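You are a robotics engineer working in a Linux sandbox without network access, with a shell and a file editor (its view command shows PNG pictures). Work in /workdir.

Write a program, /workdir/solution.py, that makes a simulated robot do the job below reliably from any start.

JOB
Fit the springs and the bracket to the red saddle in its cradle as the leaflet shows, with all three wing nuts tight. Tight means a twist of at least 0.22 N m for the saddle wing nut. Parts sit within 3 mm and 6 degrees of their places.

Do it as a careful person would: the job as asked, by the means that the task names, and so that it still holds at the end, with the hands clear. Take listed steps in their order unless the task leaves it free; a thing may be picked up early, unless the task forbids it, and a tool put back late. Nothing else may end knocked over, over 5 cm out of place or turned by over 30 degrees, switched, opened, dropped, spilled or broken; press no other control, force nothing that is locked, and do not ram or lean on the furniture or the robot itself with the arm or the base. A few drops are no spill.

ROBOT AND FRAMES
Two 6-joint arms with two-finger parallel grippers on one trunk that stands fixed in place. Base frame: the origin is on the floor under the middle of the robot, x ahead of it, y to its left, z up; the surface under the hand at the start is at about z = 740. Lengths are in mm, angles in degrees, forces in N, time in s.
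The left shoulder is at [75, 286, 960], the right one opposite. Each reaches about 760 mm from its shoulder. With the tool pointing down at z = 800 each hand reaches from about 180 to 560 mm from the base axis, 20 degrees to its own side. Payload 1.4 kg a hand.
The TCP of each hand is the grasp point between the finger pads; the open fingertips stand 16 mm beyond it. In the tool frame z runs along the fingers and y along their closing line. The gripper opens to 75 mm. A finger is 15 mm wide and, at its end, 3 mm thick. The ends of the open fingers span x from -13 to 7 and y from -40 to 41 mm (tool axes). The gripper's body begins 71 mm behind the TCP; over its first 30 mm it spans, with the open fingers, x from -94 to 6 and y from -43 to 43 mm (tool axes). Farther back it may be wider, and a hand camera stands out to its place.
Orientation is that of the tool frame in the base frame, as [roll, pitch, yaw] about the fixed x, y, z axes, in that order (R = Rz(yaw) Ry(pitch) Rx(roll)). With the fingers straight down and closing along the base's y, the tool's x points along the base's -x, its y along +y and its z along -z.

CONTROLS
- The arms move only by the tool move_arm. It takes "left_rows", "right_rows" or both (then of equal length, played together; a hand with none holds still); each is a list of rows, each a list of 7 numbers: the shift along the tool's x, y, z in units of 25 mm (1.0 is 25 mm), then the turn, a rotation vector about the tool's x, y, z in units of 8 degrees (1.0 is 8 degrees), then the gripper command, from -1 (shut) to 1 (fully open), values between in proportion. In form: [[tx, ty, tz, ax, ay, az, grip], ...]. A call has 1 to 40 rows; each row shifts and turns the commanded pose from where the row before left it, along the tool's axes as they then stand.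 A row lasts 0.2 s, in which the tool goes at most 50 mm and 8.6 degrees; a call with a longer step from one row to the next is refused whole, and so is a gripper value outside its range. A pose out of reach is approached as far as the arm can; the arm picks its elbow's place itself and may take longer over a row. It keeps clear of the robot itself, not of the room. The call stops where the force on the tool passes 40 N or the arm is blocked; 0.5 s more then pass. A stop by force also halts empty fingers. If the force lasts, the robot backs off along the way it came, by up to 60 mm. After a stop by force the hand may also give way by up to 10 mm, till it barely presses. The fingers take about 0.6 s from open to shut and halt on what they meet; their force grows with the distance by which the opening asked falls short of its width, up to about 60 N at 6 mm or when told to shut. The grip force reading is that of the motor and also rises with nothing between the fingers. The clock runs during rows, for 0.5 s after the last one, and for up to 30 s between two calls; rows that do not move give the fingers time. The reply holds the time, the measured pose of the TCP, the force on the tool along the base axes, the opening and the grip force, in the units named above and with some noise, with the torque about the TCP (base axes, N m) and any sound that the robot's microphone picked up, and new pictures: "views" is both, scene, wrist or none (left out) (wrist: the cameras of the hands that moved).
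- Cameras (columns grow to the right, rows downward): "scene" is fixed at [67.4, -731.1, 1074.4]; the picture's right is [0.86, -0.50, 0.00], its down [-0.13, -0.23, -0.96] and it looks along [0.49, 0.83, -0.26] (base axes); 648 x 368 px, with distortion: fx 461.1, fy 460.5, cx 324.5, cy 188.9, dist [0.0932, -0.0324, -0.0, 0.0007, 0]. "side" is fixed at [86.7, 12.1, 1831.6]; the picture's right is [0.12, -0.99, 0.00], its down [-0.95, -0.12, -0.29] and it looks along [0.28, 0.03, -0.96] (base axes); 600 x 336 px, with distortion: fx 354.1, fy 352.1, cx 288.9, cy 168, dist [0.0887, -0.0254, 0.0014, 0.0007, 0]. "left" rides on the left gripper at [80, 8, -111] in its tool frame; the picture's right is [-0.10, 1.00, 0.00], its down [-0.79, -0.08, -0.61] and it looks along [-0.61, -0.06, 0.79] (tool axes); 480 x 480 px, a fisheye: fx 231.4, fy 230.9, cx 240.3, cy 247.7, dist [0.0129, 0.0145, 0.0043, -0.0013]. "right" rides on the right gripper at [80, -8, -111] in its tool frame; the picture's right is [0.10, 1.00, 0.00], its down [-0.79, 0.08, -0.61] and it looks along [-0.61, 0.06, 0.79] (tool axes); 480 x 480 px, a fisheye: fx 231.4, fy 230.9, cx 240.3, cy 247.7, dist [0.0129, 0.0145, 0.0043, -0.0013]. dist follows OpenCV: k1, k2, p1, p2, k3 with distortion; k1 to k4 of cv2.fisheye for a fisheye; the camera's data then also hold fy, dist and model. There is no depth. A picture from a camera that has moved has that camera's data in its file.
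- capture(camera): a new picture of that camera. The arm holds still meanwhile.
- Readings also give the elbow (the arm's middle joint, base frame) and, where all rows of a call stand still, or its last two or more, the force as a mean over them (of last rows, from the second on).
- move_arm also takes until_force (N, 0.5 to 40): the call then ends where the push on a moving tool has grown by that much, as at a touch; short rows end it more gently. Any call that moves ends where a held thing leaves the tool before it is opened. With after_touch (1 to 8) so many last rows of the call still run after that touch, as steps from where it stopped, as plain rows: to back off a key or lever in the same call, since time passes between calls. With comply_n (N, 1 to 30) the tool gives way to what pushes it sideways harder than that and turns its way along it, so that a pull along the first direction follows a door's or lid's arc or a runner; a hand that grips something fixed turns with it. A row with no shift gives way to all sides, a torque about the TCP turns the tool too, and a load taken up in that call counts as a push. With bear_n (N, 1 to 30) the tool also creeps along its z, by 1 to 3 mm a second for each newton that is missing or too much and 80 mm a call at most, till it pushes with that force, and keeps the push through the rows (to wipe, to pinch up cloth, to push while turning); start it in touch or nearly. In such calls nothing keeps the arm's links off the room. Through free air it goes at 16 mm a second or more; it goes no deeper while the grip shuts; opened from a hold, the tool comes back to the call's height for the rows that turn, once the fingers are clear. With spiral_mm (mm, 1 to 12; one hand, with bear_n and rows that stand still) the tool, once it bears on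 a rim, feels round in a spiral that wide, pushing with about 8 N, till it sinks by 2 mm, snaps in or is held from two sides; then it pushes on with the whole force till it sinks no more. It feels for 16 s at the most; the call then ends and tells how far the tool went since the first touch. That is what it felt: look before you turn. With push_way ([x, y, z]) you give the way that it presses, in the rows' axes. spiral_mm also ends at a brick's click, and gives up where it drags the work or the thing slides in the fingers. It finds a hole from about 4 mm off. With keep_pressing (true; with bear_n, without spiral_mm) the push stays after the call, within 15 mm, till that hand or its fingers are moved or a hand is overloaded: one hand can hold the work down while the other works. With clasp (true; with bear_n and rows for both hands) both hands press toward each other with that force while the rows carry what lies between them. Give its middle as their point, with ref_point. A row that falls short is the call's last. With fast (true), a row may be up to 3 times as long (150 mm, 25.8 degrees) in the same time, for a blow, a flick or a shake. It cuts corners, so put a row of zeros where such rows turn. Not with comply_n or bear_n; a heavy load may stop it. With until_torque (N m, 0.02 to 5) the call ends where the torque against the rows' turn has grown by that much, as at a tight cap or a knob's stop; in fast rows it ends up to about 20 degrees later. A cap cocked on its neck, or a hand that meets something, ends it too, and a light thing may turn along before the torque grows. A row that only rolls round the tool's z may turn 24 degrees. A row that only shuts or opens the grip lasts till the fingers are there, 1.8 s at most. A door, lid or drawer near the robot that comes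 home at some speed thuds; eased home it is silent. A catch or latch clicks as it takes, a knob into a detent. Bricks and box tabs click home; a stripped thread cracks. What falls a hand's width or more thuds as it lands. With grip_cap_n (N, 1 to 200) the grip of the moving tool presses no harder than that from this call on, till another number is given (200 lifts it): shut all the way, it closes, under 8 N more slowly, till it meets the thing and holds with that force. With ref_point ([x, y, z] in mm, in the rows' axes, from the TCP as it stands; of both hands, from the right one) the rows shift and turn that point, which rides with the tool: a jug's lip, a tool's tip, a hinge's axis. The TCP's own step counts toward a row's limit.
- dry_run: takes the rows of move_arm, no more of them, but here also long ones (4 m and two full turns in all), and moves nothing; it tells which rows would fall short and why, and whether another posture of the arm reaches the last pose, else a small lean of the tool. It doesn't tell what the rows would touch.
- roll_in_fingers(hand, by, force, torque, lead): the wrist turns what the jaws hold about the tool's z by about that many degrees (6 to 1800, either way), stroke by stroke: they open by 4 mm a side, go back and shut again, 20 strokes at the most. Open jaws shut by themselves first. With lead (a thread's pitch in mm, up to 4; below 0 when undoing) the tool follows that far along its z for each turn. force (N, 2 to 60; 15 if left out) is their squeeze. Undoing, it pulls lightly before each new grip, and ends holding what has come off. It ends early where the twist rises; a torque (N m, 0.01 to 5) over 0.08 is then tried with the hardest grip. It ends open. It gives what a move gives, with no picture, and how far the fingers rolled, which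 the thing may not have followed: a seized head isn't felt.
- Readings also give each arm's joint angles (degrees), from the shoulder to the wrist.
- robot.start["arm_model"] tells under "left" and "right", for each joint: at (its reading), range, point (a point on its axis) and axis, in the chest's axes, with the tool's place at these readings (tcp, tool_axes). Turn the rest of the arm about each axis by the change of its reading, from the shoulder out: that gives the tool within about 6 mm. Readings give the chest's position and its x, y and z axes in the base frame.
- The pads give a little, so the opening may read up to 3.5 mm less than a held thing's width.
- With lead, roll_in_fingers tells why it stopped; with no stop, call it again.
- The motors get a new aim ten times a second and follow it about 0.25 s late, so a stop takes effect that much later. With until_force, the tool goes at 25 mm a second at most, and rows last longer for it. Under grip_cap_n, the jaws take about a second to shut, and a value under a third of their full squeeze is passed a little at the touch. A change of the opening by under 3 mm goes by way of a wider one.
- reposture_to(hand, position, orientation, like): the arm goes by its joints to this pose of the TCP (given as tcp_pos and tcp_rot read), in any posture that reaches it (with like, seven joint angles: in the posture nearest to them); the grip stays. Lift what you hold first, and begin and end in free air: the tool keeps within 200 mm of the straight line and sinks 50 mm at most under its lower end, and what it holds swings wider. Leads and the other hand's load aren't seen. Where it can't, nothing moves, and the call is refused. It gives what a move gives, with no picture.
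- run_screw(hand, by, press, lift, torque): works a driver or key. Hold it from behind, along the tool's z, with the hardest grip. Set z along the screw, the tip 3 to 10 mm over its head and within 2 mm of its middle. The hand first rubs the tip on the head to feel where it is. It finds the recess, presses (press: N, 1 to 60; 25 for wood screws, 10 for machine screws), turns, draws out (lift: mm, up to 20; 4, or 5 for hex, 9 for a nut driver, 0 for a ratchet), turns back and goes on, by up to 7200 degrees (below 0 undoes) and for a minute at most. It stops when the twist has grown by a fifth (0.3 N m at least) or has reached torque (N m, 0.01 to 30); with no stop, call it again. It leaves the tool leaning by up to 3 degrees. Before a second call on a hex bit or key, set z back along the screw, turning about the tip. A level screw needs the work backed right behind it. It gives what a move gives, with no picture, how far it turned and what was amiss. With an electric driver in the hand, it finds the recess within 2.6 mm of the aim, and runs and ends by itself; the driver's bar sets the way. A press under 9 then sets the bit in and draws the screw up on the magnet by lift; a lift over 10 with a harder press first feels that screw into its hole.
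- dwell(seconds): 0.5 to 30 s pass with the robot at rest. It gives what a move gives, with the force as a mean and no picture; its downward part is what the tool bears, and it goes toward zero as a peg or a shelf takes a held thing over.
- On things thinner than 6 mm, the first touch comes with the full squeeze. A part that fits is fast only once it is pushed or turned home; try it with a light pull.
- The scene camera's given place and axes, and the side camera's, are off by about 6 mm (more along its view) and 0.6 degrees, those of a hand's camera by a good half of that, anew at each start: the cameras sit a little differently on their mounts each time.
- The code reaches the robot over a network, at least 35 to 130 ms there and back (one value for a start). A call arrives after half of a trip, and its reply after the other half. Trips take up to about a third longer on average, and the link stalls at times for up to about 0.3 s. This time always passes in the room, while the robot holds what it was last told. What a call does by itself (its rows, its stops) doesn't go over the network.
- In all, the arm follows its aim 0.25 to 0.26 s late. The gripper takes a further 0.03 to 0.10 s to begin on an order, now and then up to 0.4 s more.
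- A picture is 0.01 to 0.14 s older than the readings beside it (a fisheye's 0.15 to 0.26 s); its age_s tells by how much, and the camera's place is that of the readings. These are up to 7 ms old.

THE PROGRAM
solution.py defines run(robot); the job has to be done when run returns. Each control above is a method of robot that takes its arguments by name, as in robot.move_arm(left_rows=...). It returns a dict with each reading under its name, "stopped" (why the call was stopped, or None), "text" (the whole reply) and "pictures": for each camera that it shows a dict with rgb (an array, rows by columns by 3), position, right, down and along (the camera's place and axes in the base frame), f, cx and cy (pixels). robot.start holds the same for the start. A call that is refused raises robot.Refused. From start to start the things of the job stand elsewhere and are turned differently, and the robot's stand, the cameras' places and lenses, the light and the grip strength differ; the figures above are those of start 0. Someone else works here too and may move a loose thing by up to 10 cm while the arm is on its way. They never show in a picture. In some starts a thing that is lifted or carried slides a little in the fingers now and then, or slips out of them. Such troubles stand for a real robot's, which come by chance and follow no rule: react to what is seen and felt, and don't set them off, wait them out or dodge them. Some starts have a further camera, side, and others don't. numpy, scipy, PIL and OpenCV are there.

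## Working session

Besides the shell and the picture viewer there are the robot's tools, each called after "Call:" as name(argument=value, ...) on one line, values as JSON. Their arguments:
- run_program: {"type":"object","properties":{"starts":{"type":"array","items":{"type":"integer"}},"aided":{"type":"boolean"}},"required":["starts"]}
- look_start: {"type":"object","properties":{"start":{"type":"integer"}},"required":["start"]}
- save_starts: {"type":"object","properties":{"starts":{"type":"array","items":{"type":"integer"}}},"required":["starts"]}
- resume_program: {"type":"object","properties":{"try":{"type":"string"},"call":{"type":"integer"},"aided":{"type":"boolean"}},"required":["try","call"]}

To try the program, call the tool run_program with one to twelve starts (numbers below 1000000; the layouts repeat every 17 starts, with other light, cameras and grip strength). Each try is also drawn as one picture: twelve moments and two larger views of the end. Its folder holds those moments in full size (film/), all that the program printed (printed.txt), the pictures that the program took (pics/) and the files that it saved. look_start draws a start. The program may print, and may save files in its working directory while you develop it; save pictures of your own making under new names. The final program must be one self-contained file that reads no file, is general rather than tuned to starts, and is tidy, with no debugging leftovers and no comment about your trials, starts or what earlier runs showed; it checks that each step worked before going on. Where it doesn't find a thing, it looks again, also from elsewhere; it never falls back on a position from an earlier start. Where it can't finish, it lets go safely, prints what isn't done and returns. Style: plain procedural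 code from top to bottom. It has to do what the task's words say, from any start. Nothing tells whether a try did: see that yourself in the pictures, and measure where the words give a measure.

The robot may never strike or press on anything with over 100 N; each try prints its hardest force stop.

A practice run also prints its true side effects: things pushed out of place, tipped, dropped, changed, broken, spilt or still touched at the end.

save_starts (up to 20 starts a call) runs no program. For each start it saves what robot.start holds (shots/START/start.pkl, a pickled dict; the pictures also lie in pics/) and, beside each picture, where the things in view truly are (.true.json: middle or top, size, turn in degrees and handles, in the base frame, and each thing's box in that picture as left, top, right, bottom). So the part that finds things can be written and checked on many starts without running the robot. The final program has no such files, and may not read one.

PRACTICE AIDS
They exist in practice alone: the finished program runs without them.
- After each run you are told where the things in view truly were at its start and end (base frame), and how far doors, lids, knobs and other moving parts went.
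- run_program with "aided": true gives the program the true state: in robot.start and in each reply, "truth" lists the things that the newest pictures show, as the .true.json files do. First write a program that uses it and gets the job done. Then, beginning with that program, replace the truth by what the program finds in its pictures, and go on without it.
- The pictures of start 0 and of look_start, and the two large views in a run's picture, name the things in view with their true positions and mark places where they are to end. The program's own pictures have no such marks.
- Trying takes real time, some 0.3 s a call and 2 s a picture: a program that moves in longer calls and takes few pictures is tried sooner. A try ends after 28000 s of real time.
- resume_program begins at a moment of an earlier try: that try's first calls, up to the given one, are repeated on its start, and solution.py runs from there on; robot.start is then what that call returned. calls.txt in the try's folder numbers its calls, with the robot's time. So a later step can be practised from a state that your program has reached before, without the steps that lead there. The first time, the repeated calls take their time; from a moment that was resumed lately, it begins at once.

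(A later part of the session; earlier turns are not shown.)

```bash
cd /workdir && ls -la . src dev runs tmp && cat src/10_geometry.py
```

```text
.:
total 48
drwxr-xr-x  9 agent agent 4096 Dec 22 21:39 .
drwxr-xr-x 22 root  root  4096 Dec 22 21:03 ..
drwxr-xr-x  2 agent agent 4096 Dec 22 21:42 dev
drwxr-xr-x  2 agent agent 4096 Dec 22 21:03 pics
drwxr-xr-x 17 agent agent 4096 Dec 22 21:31 runs
drwxr-xr-x 19 agent agent 4096 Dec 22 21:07 shots
-rw-r--r--  1 agent agent 4852 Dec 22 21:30 solution.py
drwxr-xr-x  2 agent agent 4096 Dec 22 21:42 src
drwxr-xr-x  3 agent agent 4096 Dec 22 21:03 start0
drwxr-xr-x  2 agent agent 4096 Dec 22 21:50 tmp

dev:
total 52
drwxr-xr-x 2 agent agent 4096 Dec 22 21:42 .
drwxr-xr-x 9 agent agent 4096 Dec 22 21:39 ..
-rw-r--r-- 1 agent agent 2904 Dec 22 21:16 base0.py
-rw-r--r-- 1 agent agent  602 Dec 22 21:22 cam.py
-rw-r--r-- 1 agent agent 2213 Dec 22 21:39 fing.py
-rw-r--r-- 1 agent agent 2513 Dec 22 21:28 fitm.py
-rw-r--r-- 1 agent agent 2020 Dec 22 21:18 kin.py
-rw-r--r-- 1 agent agent 1065 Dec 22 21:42 lib.py
-rw-r--r-- 1 agent agent  794 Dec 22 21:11 mont.py
-rw-r--r-- 1 agent agent 1455 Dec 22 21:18 mv.py
-rw-r--r-- 1 agent agent 5031 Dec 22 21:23 sfm.py
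-rw-r--r-- 1 agent agent  729 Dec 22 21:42 t_cal.py

runs:
total 68
drwxr-xr-x 17 agent agent 4096 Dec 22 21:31 .
drwxr-xr-x  9 agent agent 4096 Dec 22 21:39 ..
drwxr-xr-x  4 agent agent 4096 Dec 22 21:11 002_start0
drwxr-xr-x  4 agent agent 4096 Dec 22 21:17 003_start0
drwxr-xr-x  4 agent agent 4096 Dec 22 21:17 003_start1
drwxr-xr-x  4 agent agent 4096 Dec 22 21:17 003_start2
drwxr-xr-x  4 agent agent 4096 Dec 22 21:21 004_start17
drwxr-xr-x  4 agent agent 4096 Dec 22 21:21 004_start18
drwxr-xr-x  4 agent agent 4096 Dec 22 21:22 004_start19
drwxr-xr-x  4 agent agent 4096 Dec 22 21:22 004_start20
drwxr-xr-x  4 agent agent 4096 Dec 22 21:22 004_start22
drwxr-xr-x  4 agent agent 4096 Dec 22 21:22 004_start24
drwxr-xr-x  4 agent agent 4096 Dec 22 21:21 004_start25
drwxr-xr-x  4 agent agent 4096 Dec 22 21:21 004_start26
drwxr-xr-x  4 agent agent 4096 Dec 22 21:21 004_start27
drwxr-xr-x  4 agent agent 4096 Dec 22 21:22 004_start29
drwxr-xr-x  4 agent agent 4096 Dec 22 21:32 005_start0

src:
total 32
drwxr-xr-x 2 agent agent  4096 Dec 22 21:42 .
drwxr-xr-x 9 agent agent  4096 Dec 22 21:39 ..
-rw-r--r-- 1 agent agent  4329 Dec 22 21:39 10_geometry.py
-rw-r--r-- 1 agent agent 13192 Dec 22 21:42 20_camera.py

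tmp:
total 34308
drwxr-xr-x 2 agent agent    4096 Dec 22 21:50 .
drwxr-xr-x 9 agent agent    4096 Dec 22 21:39 ..
-rw-r--r-- 1 agent agent 1709837 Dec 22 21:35 a.png
-rw-r--r-- 1 agent agent 2640099 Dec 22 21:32 b.png
-rw-r--r-- 1 agent agent     581 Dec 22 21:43 cal17.pkl
-rw-r--r-- 1 agent agent     581 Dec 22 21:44 cal18.pkl
-rw-r--r-- 1 agent agent     581 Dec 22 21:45 cal19.pkl
-rw-r--r-- 1 agent agent     581 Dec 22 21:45 cal20.pkl
-rw-r--r-- 1 agent agent     581 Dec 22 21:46 cal22.pkl
-rw-r--r-- 1 agent agent     581 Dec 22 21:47 cal24.pkl
-rw-r--r-- 1 agent agent     581 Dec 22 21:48 cal25.pkl
-rw-r--r-- 1 agent agent     581 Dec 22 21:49 cal26.pkl
-rw-r--r-- 1 agent agent     581 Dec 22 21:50 cal27.pkl
-rw-r--r-- 1 agent agent     581 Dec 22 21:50 cal29.pkl
-rw-r--r-- 1 agent agent 3808681 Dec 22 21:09 scene0.png
-rw-r--r-- 1 agent agent 3995187 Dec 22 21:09 scene1.png
-rw-r--r-- 1 agent agent 3406400 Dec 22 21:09 scene2.png
-rw-r--r-- 1 agent agent  867629 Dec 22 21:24 sfm17.pkl
-rw-r--r-- 1 agent agent  849725 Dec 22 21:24 sfm18.pkl
-rw-r--r-- 1 agent agent  855917 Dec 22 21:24 sfm19.pkl
-rw-r--r-- 1 agent agent  847445 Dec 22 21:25 sfm20.pkl
-rw-r--r-- 1 agent agent  851237 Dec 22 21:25 sfm22.pkl
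-rw-r--r-- 1 agent agent  865589 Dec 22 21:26 sfm24.pkl
-rw-r--r-- 1 agent agent  854837 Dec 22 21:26 sfm25.pkl
-rw-r--r-- 1 agent agent  851405 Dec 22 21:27 sfm26.pkl
-rw-r--r-- 1 agent agent  864317 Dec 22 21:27 sfm27.pkl
-rw-r--r-- 1 agent agent  838589 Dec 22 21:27 sfm29.pkl
-rw-r--r-- 1 agent agent    1000 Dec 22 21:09 sheet.py
-rw-r--r-- 1 agent agent 3962486 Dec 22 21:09 side0.png
-rw-r--r-- 1 agent agent 3768910 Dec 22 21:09 side1.png
-rw-r--r-- 1 agent agent 3210016 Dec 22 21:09 side2.png
import cv2
import numpy as np
from scipy.spatial.transform import Rotation

HANDS = ("left", "right")
UP = np.array([0.0, 0.0, 1.0])


# ---------------------------------------------------------------- geometry
# A pose is a pair (position, rotation matrix). Lengths are in mm, angles in degrees.

def unit(v):
    return v / (np.linalg.norm(v, axis=-1, keepdims=True) + 1e-12)


def rot(vector):
    return cv2.Rodrigues(np.radians(np.array(vector, float)))[0]


def rotvec(matrix):
    return Rotation.from_matrix(matrix).as_rotvec(degrees=True)


def angle(a, b):
    return np.degrees(np.arccos(np.clip(unit(a) @ unit(b), -1, 1)))


def swing(a, b):
    """The shortest rotation that takes direction a to direction b."""
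    return rot(unit(np.cross(a, b) + [1e-9, 0, 0]) * angle(a, b))


def compose(a, b):
    return a[0] + a[1] @ b[0], a[1] @ b[1]


def invert(pose):
    return -pose[1].T @ pose[0], pose[1].T


def apply(pose, points):
    return np.asarray(points) @ pose[1].T + pose[0]


def local(pose, points):
    return (np.asarray(points) - pose[0]) @ pose[1]


def shifted(pose, by):
    return pose[0] + by, pose[1]


def turned(pose, vector, about):
    turn = rot(vector)
    return about + turn @ (pose[0] - about), turn @ pose[1]


def pointing(yaw, tilt, roll=0):
    """Tool axes: fingers down, leaning by tilt toward the heading yaw, then rolled."""
    return rot([0, 0, yaw]) @ rot([0, 180 - tilt, 0]) @ rot([0, 0, roll])


# ---------------------------------------------------------------- kinematics
# Joints: base turn, shoulder, elbow, wrist pitch, wrist side, roll.

BASE = {"left": np.array([60.0, 300.0, 960.0]), "right": np.array([60.0, -300.0, 960.0])}
SHOULDER, UPPER_ARM, FOREARM, ELBOW_BEND, WRIST = 20.0, 264.0, 252.24, 13.761, 74.0
TOOL = np.array([44.0, 0.0, 166.3])
JOINT_LOW = np.array([-140.0, -85.0, 19.0, -87.0, -86.0, -117.0])
JOINT_HIGH = np.array([140.0, 116.0, 172.0, 87.0, 86.0, 117.0])
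LINK_WEIGHT = np.array([12.8, 8.8, 4.5, 3.4, 6.9])


def chain(hand, q):
    """The tool's pose, and a point on and the direction of each joint's axis."""
    plane = rot([0, 0, q[0]])
    pitch = np.radians([q[1], q[1] + q[2] - ELBOW_BEND, q[1] + q[2] + q[3]])
    links = np.outer(np.sin(pitch), plane[:, 0]) + np.outer(np.cos(pitch), UP)
    points = np.cumsum([BASE[hand], SHOULDER * plane[:, 0], UPPER_ARM * links[0],
                        FOREARM * links[1], WRIST * links[2], np.zeros(3)], axis=0)
    wrist = plane @ rot([0, q[1] + q[2] + q[3], 0])
    tool = wrist @ rot([q[4], 0, 0]) @ rot([0, 0, q[5]])
    axes = np.array([UP, plane[:, 1], plane[:, 1], plane[:, 1], wrist[:, 0], tool[:, 2]])
    return (points[5] + tool @ TOOL, tool), points, axes


def forward(hand, q):
    return chain(hand, q)[0]


def inverse(hand, pose):
    """Joint angles for one pose or a stack of them; out of reach, the elbow leaves its range."""
    position, tool = pose
    w = position - tool @ TOOL - BASE[hand]
    turn = np.arctan2(w[..., 1], w[..., 0])
    cos, sin = np.cos(turn)[..., None], np.sin(turn)[..., None]
    out = cos * tool[..., 0, :] + sin * tool[..., 1, :]
    side = cos * tool[..., 1, :] - sin * tool[..., 0, :]
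    pitch = np.arctan2(out[..., 2], tool[..., 2, 2]) % (2 * np.pi)
    u = np.hypot(w[..., 0], w[..., 1]) - SHOULDER - WRIST * np.sin(pitch)
    v = w[..., 2] - WRIST * np.cos(pitch)
    stretch = (u * u + v * v - UPPER_ARM ** 2 - FOREARM ** 2) / (2 * UPPER_ARM * FOREARM)
    bend = np.arccos(np.clip(stretch, -1, 1))
    shoulder = np.arctan2(u, v) - np.arctan2(FOREARM * np.sin(bend), UPPER_ARM + FOREARM * np.cos(bend))
    elbow = bend + np.radians(ELBOW_BEND)
    return np.degrees(np.stack([turn, shoulder, elbow - np.maximum(stretch - 1, 0), pitch - shoulder - elbow,
                                -np.arcsin(np.clip(side[..., 2], -1, 1)),
                                np.arctan2(side[..., 0], side[..., 1])], axis=-1))


def gravity_torque(hand, q):
    """The torque (N m) that the arm's weight puts on each joint."""
    (_, tool), points, axes = chain(hand, q)
    centres = np.vstack([(points[1:5] + points[2:6]) / 2, points[5] + tool @ [5, 0, 70]])
    borne = np.triu(np.ones((6, 5)), -1) * LINK_WEIGHT
    lever = borne @ centres - borne.sum(1)[:, None] * points
    return (lever[:, 0] * axes[:, 1] - lever[:, 1] * axes[:, 0]) / 1000
```

```bash
cd /workdir && cat src/20_camera.py && cat dev/lib.py && cat dev/t_cal.py && cat solution.py
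```

```text
# ---------------------------------------------------------------- true hand and camera poses
# The readings come from the motors. Each arm's errors are one vector: six joint offsets, six
# flexes (degrees per N m), six backlashes, and the camera's shift and turn on its mount.

MOUNT = {"left": (np.array([80.3, 8.0, -111.0]), rot([-28.44, -31.36, 91.78])),
         "right": (np.array([80.3, -8.0, -111.0]), rot([-30.56, -27.70, 81.11]))}
USUAL_ERROR = np.r_[np.zeros(6), 0, 0.05, 0.04, 0.3, 0.9, 0, 0.14, 0.02, 0, 0, 0.08, 0.06, np.zeros(6)]
ERROR_SPREAD = np.r_[1, 1, 1, 4, 4, 4, 1e-3, 0.03, 0.03, 0.1, 0.3, 1e-3,
                     0.03, 0.01, 0.01, 0.01, 0.02, 0.02, 4, 2, 4, 0.3, 0.3, 0.3]
TIP = 16.0
FULL_OPENING = 75.0

arms = {hand: {"error": USUAL_ERROR.copy()} for hand in HANDS}


def true_tool(hand, q, lag, error):
    play = np.tanh(lag / 0.1)
    return forward(hand, q + error[:6] + error[6:12] * gravity_torque(hand, q) - error[12:18] * play)


def true_mount(hand, error):
    return MOUNT[hand][0] + error[18:21], rot(error[21:24]) @ MOUNT[hand][1]


def project(picture, points, camera=None):
    x = local(camera or picture["camera"], points)
    r = np.hypot(x[..., 0], x[..., 1]) + 1e-9
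    theta = np.arctan2(r, x[..., 2])
    scale = theta * np.polyval(picture["lens"], theta * theta) / r
    return picture["middle"] + picture["focus"] * scale[..., None] * x[..., :2]


def lens_rays(picture, pixels):
    """Directions, in the camera's own axes, in which these pixels look."""
    xy = (pixels - picture["middle"]) / picture["focus"]
    bent = np.linalg.norm(xy, axis=-1, keepdims=True) + 1e-9
    theta = bent
    for _ in range(6):
        theta = bent / np.polyval(picture["lens"], theta * theta)
    return np.concatenate([np.sin(theta) * xy / bent, np.cos(theta)], axis=-1)


def on_level(picture, pixels, z):
    eye, axes = picture["camera"]
    rays = lens_rays(picture, np.asarray(pixels, float)) @ axes.T
    return eye + rays * (z - eye[2]) / np.minimum(rays[..., 2:], -1e-3)


def sample(image, pixels, method=cv2.INTER_LINEAR):
    pixels = np.asarray(pixels, np.float32)
    if pixels.ndim == 2:
        return cv2.remap(image, pixels[None], None, method)[0]
    return cv2.remap(image, pixels, None, method)


def open_view(picture):
    """Mask of the pixels that show the room and not the gripper or the lens's rim."""
    mask = np.zeros(picture["rgb"].shape[:2], np.uint8)
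    cv2.circle(mask, tuple(int(v) for v in picture["middle"]), int(1.1 * picture["focus"][0]), 1, -1)
    mount = true_mount(picture["hand"], arms[picture["hand"]]["error"])
    pieces = [[(x, y, -58) for x in (8, -90) for y in np.linspace(-60, 60, 9)]
              + [(8, -60, -100), (8, 60, -100), (-10, -45, -190), (-10, 45, -190)]]
    sections = [(TIP, 5.6, -6.5, 3.0), (-4, 6.0, -23, 6.4), (-42, 7.0, -55, 19.0), (-60, 8.0, -70, 21.5)]
    for side in (-1, 1):
        for pair in zip(sections, sections[1:]):
            pieces.append([(x, side * (picture["width"] / 2 + y), z)
                           for z, front, back, thick in pair for x in (front, back) for y in (0, thick)])
    for corners in pieces:
        hull = cv2.convexHull(np.int32(16 * project(picture, np.array(corners), mount)))
        cv2.fillConvexPoly(mask, hull, 0, shift=4)
    return cv2.erode(mask, np.ones((3, 3)), borderValue=0)


def locate_picture(picture):
    hand = picture["hand"]
    error = arms[hand]["error"]
    picture["tool"] = true_tool(hand, picture["q"], picture["lag"], error)
    picture["camera"] = compose(picture["tool"], true_mount(hand, error))
    picture["open"] = open_view(picture)


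def make_picture(hand, shot, q, lag, width):
    colour = cv2.GaussianBlur(np.float32(shot["rgb"]) / 255, (0, 0), 0.6)
    picture = {"hand": hand, "q": q, "lag": lag, "width": width, "rgb": shot["rgb"], "colour": colour,
               "dark": -np.log(colour[..., :2].mean(2) + 0.3),
               "middle": np.array([shot["cx"], shot["cy"]]), "focus": np.array([shot["f"], shot["fy"]]),
               "lens": np.r_[np.asarray(shot["dist"])[::-1], 1.0]}
    locate_picture(picture)
    return picture


# ---------------------------------------------------------------- fitting outlines to pictures
# An outline is a list of (points, tangents, outward directions, channel). In a named channel the
# thing is brighter than its surroundings; in "colour" any change counts as an edge.

def polyline(corners, spacing):
    """Evenly spread points along a line through the corners, and their tangents."""
    corners = np.array(corners, float)
    points, tangents = [], []
    for a, b in zip(corners, corners[1:]):
        n = max(1, int(round(np.linalg.norm(b - a) / spacing)))
        points.append(a + (np.arange(n)[:, None] + 0.5) / n * (b - a))
        tangents.append(np.tile(unit(b - a), (n, 1)))
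    return np.vstack(points), np.vstack(tangents)


def find_edges(picture, points, tangents, outward, channel, reach):
    """For each point: how far off its edge lies (px), how strong it is, and that distance's gradient."""
    steps = np.vstack([np.zeros(3), 0.05 * np.eye(3)])
    pixels = project(picture, points[:, None] + steps)
    slope = (pixels[:, 1:] - pixels[:, :1]) / 0.05
    along = np.einsum("ni,nij->nj", tangents, slope)
    normal = unit(along[:, ::-1] * [1, -1])
    normal *= np.where(np.einsum("ni,nij,nj->n", outward, slope, normal) < 0, -1, 1)[:, None]
    offsets = np.arange(-reach - 1, reach + 1.01, 0.5)
    line = pixels[:, :1] + offsets[:, None] * normal[:, None]
    profile = sample(picture[channel], line, cv2.INTER_CUBIC)
    drop = profile[:, :-2] - profile[:, 2:]
    if channel == "colour":
        drop = np.linalg.norm(drop, axis=2) / (profile.mean((1, 2))[:, None] + 0.3)
    visible = sample(picture["open"], line, cv2.INTER_NEAREST)
    before, peak, after = drop[:, :-2], drop[:, 1:-1], drop[:, 2:]
    merit = np.where((peak >= before) & (peak > after), np.maximum(peak, 0), 0) * visible[:, :-4] * visible[:, 4:]
    best = (np.arange(len(points)), (np.sqrt(merit) * np.exp(-0.5 * (offsets[2:-2] / reach) ** 2)).argmax(1))
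    fine = 0.25 * (before[best] - after[best]) / np.minimum(before[best] - 2 * peak[best] + after[best], -1e-6)
    strength = np.where(visible[:, len(offsets) // 2] > 0, merit[best], np.nan)
    return offsets[2:-2][best[1]] + np.clip(fine, -0.25, 0.25), strength, np.einsum("nij,nj->ni", slope, normal)


def fit_pose(outline, pose, pictures, spread, reaches, prior=None, axes=np.eye(3)):
    """Move a thing till its outline lies on the pictures' edges.

    outline(eye) gives the outline in the thing's frame. spread tells how far the thing may shift
    and turn from the prior pose, along the given axes. Returns the pose and the share of the
    visible outline that lies on an edge."""
    prior = prior or pose
    hold = np.kron(np.eye(2), axes.T) / np.array(spread, float)[:, None]
    support = 0.0
    for reach in reaches:
        rows, misses = [hold], [hold @ np.r_[prior[0] - pose[0], rotvec(prior[1] @ pose[1].T)]]
        found = total = 0
        for picture in pictures:
            for points, tangents, outward, channel in outline(local(pose, picture["camera"][0])):
                if len(points) == 0:
                    continue
                arm = points @ pose[1].T
                miss, strength, slope = find_edges(picture, pose[0] + arm, tangents @ pose[1].T,
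                                                   outward @ pose[1].T, channel, reach)
                trust = np.clip(np.nan_to_num(strength) / 0.12 - 0.15, 0, 1)
                scale = 0.2 * reach
                weight = trust / np.sqrt(1 + (miss / (1.5 * scale)) ** 2) / (2 * scale)
                rows.append(weight[:, None] * np.c_[slope, np.radians(np.cross(arm, slope))])
                misses.append(weight * miss)
                found += (np.sqrt(trust) * np.exp(-miss ** 2)).sum()
                total += np.isfinite(strength).sum()
        step = np.linalg.lstsq(np.vstack(rows), np.concatenate(misses), rcond=None)[0]
        pose = pose[0] + step[:3], rot(step[3:]) @ pose[1]
        support = found / max(total, 20)
    return pose, support


# ---------------------------------------------------------------- self-calibration

def finger_outline(width):
    outline = []
    for side in (-1, 1):
        corners = np.array([(-35, 0.95, -18), (-15.8, 0.65, 4.5), (-6.3, 0.15, TIP), (5.5, 0.15, TIP),
                            (5.5, 2.83, TIP), (5.65, 6.25, -4)])
        corners[:, 1] = side * (corners[:, 1] + width / 2)
        points, tangents = polyline(corners, 2.0)
        outward = side * np.cross(tangents, [-0.6, 0, 0.8])
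        outline.append((points, tangents, outward, "dark"))
    return outline


def fingertips_seen(picture):
    """Where the middle between the fingertips lies in the camera's frame."""
    bare = dict(picture, camera=MOUNT[picture["hand"]], open=np.ones_like(picture["open"]))
    outline = finger_outline(picture["width"])
    pose, _ = fit_pose(lambda eye: outline, (np.zeros(3), np.eye(3)), [bare],
                       [5, 3, 5, 0.3, 0.3, 0.3], [14, 10, 6, 4, 2, 1.5])
    return local(bare["camera"], apply(pose, [0, 0, TIP]))


def level_grid(low, high, z, step=1.0):
    x, y = np.meshgrid(np.arange(low[0], high[0], step), np.arange(low[1], high[1], step), indexing="ij")
    return np.stack([x, y, np.full_like(x, z)], axis=-1)


def bench_features(picture):
    """SIFT features of the picture laid flat on the bench: their rays, looks and rough places."""
    eye = picture["camera"][0]
    grid = level_grid(eye[:2] - [150, 350], eye[:2] + [400, 350], 750.0)
    pixels = project(picture, grid)
    flat = np.uint8(sample(picture["rgb"], pixels, cv2.INTER_CUBIC) @ np.float32([0, 0.4, 0.6]))
    mask = sample(cv2.erode(picture["open"], np.ones((19, 19))), pixels, cv2.INTER_NEAREST)
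    sift = cv2.SIFT_create(1500, contrastThreshold=0.015)
    spots = {spot.pt: cv2.KeyPoint(*spot.pt, spot.size, 0, 0, spot.octave)
             for spot in sift.detect(flat, mask) if spot.size < 14}
    spots, looks = sift.compute(flat, list(spots.values()))
    if len(spots) < 10:
        return None
    places = grid[0, 0] + np.array([(spot.pt[1], spot.pt[0], 0) for spot in spots])
    return unit(local(picture["camera"], places)), np.sqrt(looks / looks.sum(1, keepdims=True)), places


def match_features(pictures):
    """Pairs of picture numbers, and the two rays that see the same spot in them."""
    features = [(i, f) for i, f in enumerate(map(bench_features, pictures)) if f]
    pairs, rays = [], []
    for n, (i, a) in enumerate(features):
        for j, b in features[:n]:
            apart = np.abs(a[2][:, None, :2] - b[2][:, :2]).max(2)
            unlike = np.sqrt(np.maximum(2 - 2 * a[1] @ b[1].T, 0)) + (apart > 80)
            best = unlike.argmin(1)
            first, second = np.partition(unlike, 1, axis=1)[:, :2].T
            good = (unlike.argmin(0)[best] == np.arange(len(best))) & (first < 0.42) & (first < 0.75 * second)
            pairs += [(i, j)] * int(good.sum())
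            rays.append(np.stack([a[0][good], b[0][best[good]]], axis=1))
    return np.array(pairs), np.vstack(rays)


def calibrate(pictures):
    """Find both arms' errors, so that rays to the same spot meet and the fingertips are where they are seen."""
    tips = {hand: np.median([fingertips_seen(p) for p in pictures if p["hand"] == hand and p["width"] > 70], axis=0)
            for hand in HANDS}
    pairs, rays = match_features(pictures)

    def misfits(x):
        errors = dict(zip(HANDS, x.reshape(2, -1)))
        mounts = {hand: true_mount(hand, errors[hand]) for hand in HANDS}
        cameras = [compose(true_tool(p["hand"], p["q"], p["lag"], errors[p["hand"]]), mounts[p["hand"]])
                   for p in pictures]
        eyes = np.array([camera[0] for camera in cameras])[pairs]
        seen = (np.array([camera[1] for camera in cameras])[pairs] @ rays[..., None])[..., 0]
        normals = np.cross(unit(eyes[:, :1] - eyes[:, 1:]), seen)
        gaps = (normals[:, 0] * seen[:, 1]).sum(1) / np.sqrt((normals ** 2).sum((1, 2)))
        fingers = [local(mounts[hand], [0, 0, TIP]) - tips[hand] for hand in HANDS]
        return np.r_[gaps * pictures[0]["focus"][0], np.ravel(fingers) / 0.2,
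                     ((x.reshape(2, -1) - USUAL_ERROR) / ERROR_SPREAD).ravel()]

    x = np.concatenate([arms[hand]["error"] for hand in HANDS])
    free = np.flatnonzero(np.tile(ERROR_SPREAD, 2) > 2e-3)
    for scale in (10, 6, 3, 1.5, 0.8, 0.5, 0.4, 0.4, 0.4):
        now = misfits(x)
        slopes = np.array([(misfits(x + 0.01 * np.eye(len(x))[k]) - now) / 0.01 for k in free]).T
        weight, step = np.ones(len(now)), np.zeros(len(free))
        for _ in range(4):
            gaps = (now + slopes @ step)[:len(pairs)]
            weight[:len(pairs)] = 1 / np.sqrt(1 + (gaps / scale) ** 2) / (1 + scale)
            step = np.linalg.lstsq(slopes * weight[:, None], -now * weight, rcond=None)[0]
        x[free] += step
    for hand, error in zip(HANDS, x.reshape(2, -1)):
        arms[hand]["error"] = error
    for picture in pictures:
        locate_picture(picture)
    return np.median(np.abs(gaps)) < 0.6


import pickle,glob,time,sys,json,os
for _f in sorted(glob.glob('/workdir/src/*.py')): exec(compile(open(_f).read(),_f,'exec'))
np.set_printoptions(suppress=True, precision=2, linewidth=200)
def rd(r,h): return np.array(r[h+'_tcp_pos'],float),Rotation.from_euler('xyz',r[h+'_tcp_rot'],degrees=True).as_matrix()
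def old_pics(s,cal=True,run='004'):
    L=pickle.load(open(f'/workdir/runs/{run}_start{s}/log.pkl','rb'));P=[];T={}
    for h in HANDS: arms[h]['error']=pickle.load(open(f'/workdir/tmp/cal{s}.pkl','rb'))[h] if cal else USUAL_ERROR.copy()
    for e in L:
        h=e['hand'];q=inverse(h,rd(e['read'],h));P.append(make_picture(h,e['pic'],q,inverse(h,e['cmd'])-q,e['read'][h+'_gripper_width']))
        for t in e['truth']:
            if not any(k[0]==t['name'] and np.abs(np.array(k[1])-t['centre']).max()<4 for k in T): T[(t['name'],tuple(t['centre']))]=t
    return P,list(T.values())
def grid_img(ims,cols):
    ims=list(ims)
    while len(ims)%cols: ims.append(ims[0]*0)
    return np.vstack([np.hstack(ims[i:i+cols]) for i in range(0,len(ims),cols)])
exec(open('dev/lib.py').read())
for s in (17,18,19,20,22,24,25,26,27,29):
    P,T=old_pics(s,False)
    if s<19: print(np.std([fingertips_seen(p) for p in P[:27]],0),np.std([fingertips_seen(p) for p in P[27:]],0))
    t=time.time();ok=calibrate(P[:11]+P[27:38]);t=time.time()-t
    for p in P: locate_picture(p)
    A=[p['tool'] for p in P]
    calibrate(P[5:24]+P[32:]);pickle.dump({h:arms[h]['error'] for h in HANDS},open(f'tmp/cal{s}.pkl','wb'))
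    for p in P: locate_picture(p)
    d=np.array([np.r_[a[0]-p['tool'][0],rotvec(a[1]@p['tool'][1].T)] for a,p in zip(A,P)])
    print(s,ok,'%.1fs'%t,'diff',d.mean(0),d.std(0))
    for h in HANDS: print('  ',arms[h]['error'][[0,1,2,3,4,5,7,8,9,10,12,13,16,17,18,19,20,21,22,23]])
import numpy as np, cv2, pickle, time
from scipy.spatial.transform import Rotation as Rot
np.set_printoptions(suppress=True, precision=2, linewidth=200)
BASE = {'left': np.array([60., 300, 960]), 'right': np.array([60., -300, 960])}
FORE = np.hypot(245, 60); BEND = np.degrees(np.arctan2(60, 245))
LOW = np.array([-140, -85, 19, -87, -86, -116.]); HIGH = np.array([140, 116, 172, 87, 86, 116.])
DOWN = np.diag([-1., 1, -1])
def rot(v):
    return cv2.Rodrigues(np.radians(np.array(v, float)))[0]
def rotvec(R):
    return Rot.from_matrix(R).as_rotvec(degrees=True)
def ori(yaw=0, tilt=0, roll=0):
    return rot([0, 0, yaw]) @ rot([0, -tilt, 0]) @ DOWN @ rot([0, 0, roll])
def chain(h, q):
    A = rot([0, 0, q[0]])
    sh = BASE[h] + 20 * A[:, 0]
    el = sh + A @ rot([0, q[1], 0]) @ [0, 0, 264]
    wr = el + A @ rot([0, q[1] + q[2] - BEND, 0]) @ [0, 0, FORE]
    B = A @ rot([0, q[1] + q[2] + q[3], 0])
    w = wr + 74 * B[:, 2]
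    R = B @ rot([q[4], 0, 0]) @ rot([0, 0, q[5]])
    return w + R @ [44, 0, 166.3], R, np.array([BASE[h], sh, el, wr, w, w]), np.array([[0, 0, 1], A[:, 1], A[:, 1], A[:, 1], B[:, 0], R[:, 2]])
def fk(h, q):
    return chain(h, q)[:2]
def ik(h, p, R):
    w = p - R @ [44, 0, 166.3] - BASE[h]
    az = np.degrees(np.arctan2(w[1], w[0]))
    M = rot([0, 0, -az]) @ R
    pitch = np.arctan2(M[0, 2], M[2, 2]) % (2 * np.pi)
    u, v = np.hypot(w[0], w[1]) - 20 - 74 * np.sin(pitch), w[2] - 74 * np.cos(pitch)
    c = (u * u + v * v - 264 ** 2 - FORE ** 2) / (2 * 264 * FORE)
    e = np.arccos(np.clip(c, -1, 1))
    q2 = np.degrees(np.arctan2(u, v) - np.arctan2(FORE * np.sin(e), 264 + FORE * np.cos(e)))
    q3 = np.degrees(e) + BEND
    return np.array([az, q2, q3 - 100 * max(c - 1, 0), np.degrees(pitch) - q2 - q3, -np.degrees(np.arcsin(M[1, 2])), np.degrees(np.arctan2(M[1, 0], M[1, 1]))])
def margin(q):
    return min((q - LOW).min(), (HIGH - q).min())
def pose(r, h):
    return np.array(r[h + '_tcp_pos'], float), Rot.from_euler('xyz', r[h + '_tcp_rot'], degrees=True).as_matrix()
S = {}; LOG = []
def log(*a):
    print(*a, file=open('log.txt', 'a'))
def init(robot):
    S['r'] = robot.start; S['robot'] = robot
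    for h in BASE: S[h] = pose(robot.start, h); S[h+'g'] = 1
def rows_to(h, p1, R1, g, step=40, astep=8):
    p0, R0 = S[h]; p1 = np.array(p1, float)
    rv = rotvec(R0.T @ R1)
    n = max(1, int(np.ceil(max(np.linalg.norm(p1-p0)/step, np.linalg.norm(rv)/astep))))
    S[h] = (p1, R1)
    return [[float(x) for x in [*((R0 @ rot(rv*i/n)).T @ (p1-p0)/n/25), *(rv/n/8), g]] for i in range(n)]
def cmd(h, poses, g=None, tag='', step=40, **kw):
    if g is None: g = S[h+'g']
    S[h+'g'] = g
    rows = []
    for p, R in poses: rows += rows_to(h, p, R, g, step)
    while len(rows) > 40:
        S['robot'].move_arm(**{h+'_rows': rows[:40]}); rows = rows[40:]
    r = S['robot'].move_arm(**{h+'_rows': rows}, **kw); S['r'] = r
    p1, R1 = pose(r, h)
    log(tag, h[0], np.array(p), 'err', p1-p, 'dq', ik(h, p1, R1)-ik(h, np.array(p), R), 'F', r[h+'_wrist_force'], 'w', r[h+'_gripper_width'], r['stopped'] or '', r['clock'])
    return r
def goq(h, q, **kw):
    q0 = ik(h, *S[h]); n = int(abs(q-q0).max()/7)+1
    return cmd(h, [fk(h, q0+(q-q0)*i/n) for i in list(range(1, n+1))+[n]], **kw)
def snap(h):
    r = S['robot'].capture(camera=h)
    LOG.append(dict(hand=h, pic=r['pictures'][h], truth=r.get('truth'), read={k: v for k, v in S['r'].items() if k not in ('pictures', 'truth', 'text')}, cmd=S.get(h)))
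    return r
CAM={'left':(np.array([80.5,8,-111]),rot([-28.44,-31.36,91.78])),'right':(np.array([80.5,-8,-111]),rot([-30.56,-27.7,81.11]))}
def run(robot):
    init(robot)
    goq('right',ik('right',np.array([440,-330,880.]),ori(0,0)))
    goq('left',ik('left',np.array([440,380,860.]),ori(0,0)))
    for g in (1,.5,0,-.5,-.8,-1):
        for h in BASE:
            cmd(h,[S[h]]*4,g=g);snap(h)
    goq('left',ik('left',np.array([400,60,900.]),ori(0,0)),g=1)
    for p,R in (([440,-70,880],ori(45,35)),([400,-60,900],ori(75,35)),([470,-70,860],ori(30,20))):
        q=ik('right',np.array(p,float),R);log(q)
        goq('right',q,g=1);snap('right');snap('scene')
    cmd('left',[S['left']]*4,g=-1);snap('right')
    goq('right',ik('right',np.array([440,-70,880.]),ori(45,35)));snap('right')
    goq('left',ik('left',np.array([400,10,900.]),ori(70,0)),g=-1);snap('right');snap('scene')
    cmd('left',[S['left']]*4,g=-.3);snap('right')
    cmd('left',[S['left']]*4,g=1);snap('right');snap('scene')
    goq('left',np.array([0,0,90,70,0,0.]))
    for yaw in (-30,60):
        goq('right',ik('right',np.array([250,-420,900.]),ori(yaw,0)));snap('scene')
    goq('right',ik('right',np.array([560,-110,900.]),ori(0,80)),g=-1);snap('scene')
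    cmd('right',[([560,-110,770],ori(0,80))],until_force=10,step=10);snap('scene');snap('right');log(S['r']['text'])
    pickle.dump(LOG,open('log.pkl','wb'))
```

View /workdir/start0/pics/000_scene.png

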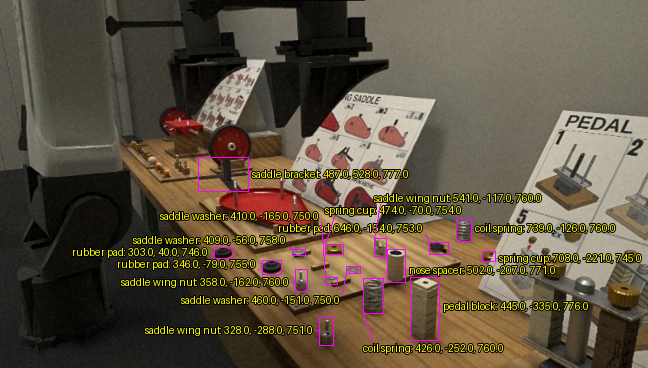

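```bash
cd /workdir && cat dev/mont.py && ls runs/004_start17/pics | head -8 && python dev/mont.py tmp/a.png 4 1 $(ls runs/004_start17/pics/*left.png | sed -n '2,5p') $(ls runs/004_start17/pics/*right.png | sed -n '2,5p') && cat shots/0/pics/*side.true.json | head -c 2500; ls shots/0 shots/0/pics
```

```text
import sys,cv2,numpy as np
# usage: mont.py out cols scale [crop=x0,y0,x1,y1] [rot] files...
out,cols,sc=sys.argv[1],int(sys.argv[2]),float(sys.argv[3]); fs=sys.argv[4:]
crop=None;rot=False
if fs[0].startswith('crop='): crop=[int(x) for x in fs[0][5:].split(',')]; fs=fs[1:]
if fs[0]=='rot': rot=True; fs=fs[1:]
ims=[]
for f in fs:
    im=cv2.imread(f)
    if crop: im=im[crop[1]:crop[3],crop[0]:crop[2]]
    if rot: im=im[::-1,::-1]
    im=cv2.resize(im,None,fx=sc,fy=sc,interpolation=cv2.INTER_CUBIC)
    if ims and im.shape!=ims[0].shape: im=cv2.resize(im,ims[0].shape[1::-1])
    cv2.putText(im,f.split('/')[-1][:-4],(4,14),0,0.5,(0,255,255),1); ims.append(im)
while len(ims)%cols: ims.append(ims[0]*0)
cv2.imwrite(out,np.vstack([np.hstack(ims[i:i+cols]) for i in range(0,len(ims),cols)]))
000_left.json
000_left.png
000_right.json
000_right.png
000_scene.json
000_scene.png
000_side.json
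000_side.png
{"time_s": 0.0, "things": [{"name": "rubber pad", "centre": [303.0, 40.0, 746.0], "size": [32.0, 32.0, 13.0], "yaw": 40.0, "tilt": 0, "foot_top_z": [740.0, 753.0], "box": [285, 196, 295, 206]}, {"name": "saddle washer", "centre": [409.0, -56.0, 758.0], "size": [22.0, 22.0, 2.0], "yaw": -77.0, "tilt": 0, "foot_top_z": [757.0, 759.0], "box": [321, 168, 328, 174]}, {"name": "rubber pad", "centre": [646.0, -154.0, 753.0], "size": [32.0, 32.0, 13.0], "yaw": -20.0, "tilt": 28, "foot_top_z": [738.0, 768.0], "box": [356, 105, 365, 112]}, {"name": "saddle washer", "centre": [460.0, -151.0, 750.0], "size": [22.0, 22.0, 2.0], "yaw": -75.0, "tilt": 0, "foot_top_z": [749.0, 751.0], "box": [351, 157, 359, 164]}, {"name": "rubber pad", "centre": [346.0, -79.0, 755.0], "size": [32.0, 32.0, 13.0], "yaw": 120.0, "tilt": 0, "foot_top_z": [749.0, 762.0], "box": [324, 186, 335, 197]}, {"name": "saddle washer", "centre": [410.0, -165.0, 750.0], "size": [22.0, 22.0, 2.0], "yaw": -98.0, "tilt": 0, "foot_top_z": [749.0, 751.0], "box": [355, 173, 362, 179]}, {"name": "coil spring", "centre": [426.0, -252.0, 760.0], "size": [28.0, 28.0, 40.0], "yaw": -111.0, "tilt": 0, "foot_top_z": [740.0, 780.0], "box": [381, 167, 392, 179]}, {"name": "spring cup", "centre": [474.0, -70.0, 754.0], "size": [31.0, 31.0, 10.0], "yaw": 108.0, "tilt": 0, "foot_top_z": [749.0, 759.0], "box": [326, 148, 335, 158]}, {"name": "coil spring", "centre": [739.0, -126.0, 760.0], "size": [28.0, 28.0, 40.0], "yaw": 38.0, "tilt": 0, "foot_top_z": [740.0, 780.0], "box": [350, 75, 360, 88]}, {"name": "spring cup", "centre": [708.0, -221.0, 745.0], "size": [31.0, 31.0, 10.0], "yaw": -104.0, "tilt": 0, "foot_top_z": [740.0, 750.0], "box": [377, 90, 387, 98]}, {"name": "nose spacer", "centre": [502.0, -207.0, 771.0], "size":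 [26.0, 26.0, 43.0], "yaw": 9.0, "tilt": 0, "foot_top_z": [749.0, 792.0], "box": [369, 142, 381, 154]}, {"name": "saddle bracket", "centre": [487.0, 528.0, 777.0], "size": [215.0, 148.0, 74.0], "yaw": -97.0, "tilt": 0, "foot_top_z": [740.0, 814.0], "box": [109, 102, 183, 144]}, {"name": "saddle wing nut", "centre": [541.0, -117.0, 760.0], "size": [41.0, 17.0, 23.0], "yaw": -103.0, "tilt": 0, "foot_top_z": [749.0, 772.0], "box": [341, 131, 354, 139]}, {"name": "saddle wing nut", "centre": [358.0, -162.0, 760.0], "size": [41.0, 17.0, 23.0], "yaw": 64.0, "tilt": 0, "foot_top_z": [749.0, 772.0], "box": [351, 186, 364, 194]}, {"name": "saddle wing nut", "centre": [328.0, -288.0, 751.0], "size": [41.0, 17shots/0:
pics
start.pkl

shots/0/pics:
000_left.json
000_left.png
000_left.true.json
000_right.json
000_right.png
000_right.true.json
000_scene.json
000_scene.png
000_scene.true.json
000_side.json
000_side.png
000_side.true.json
```

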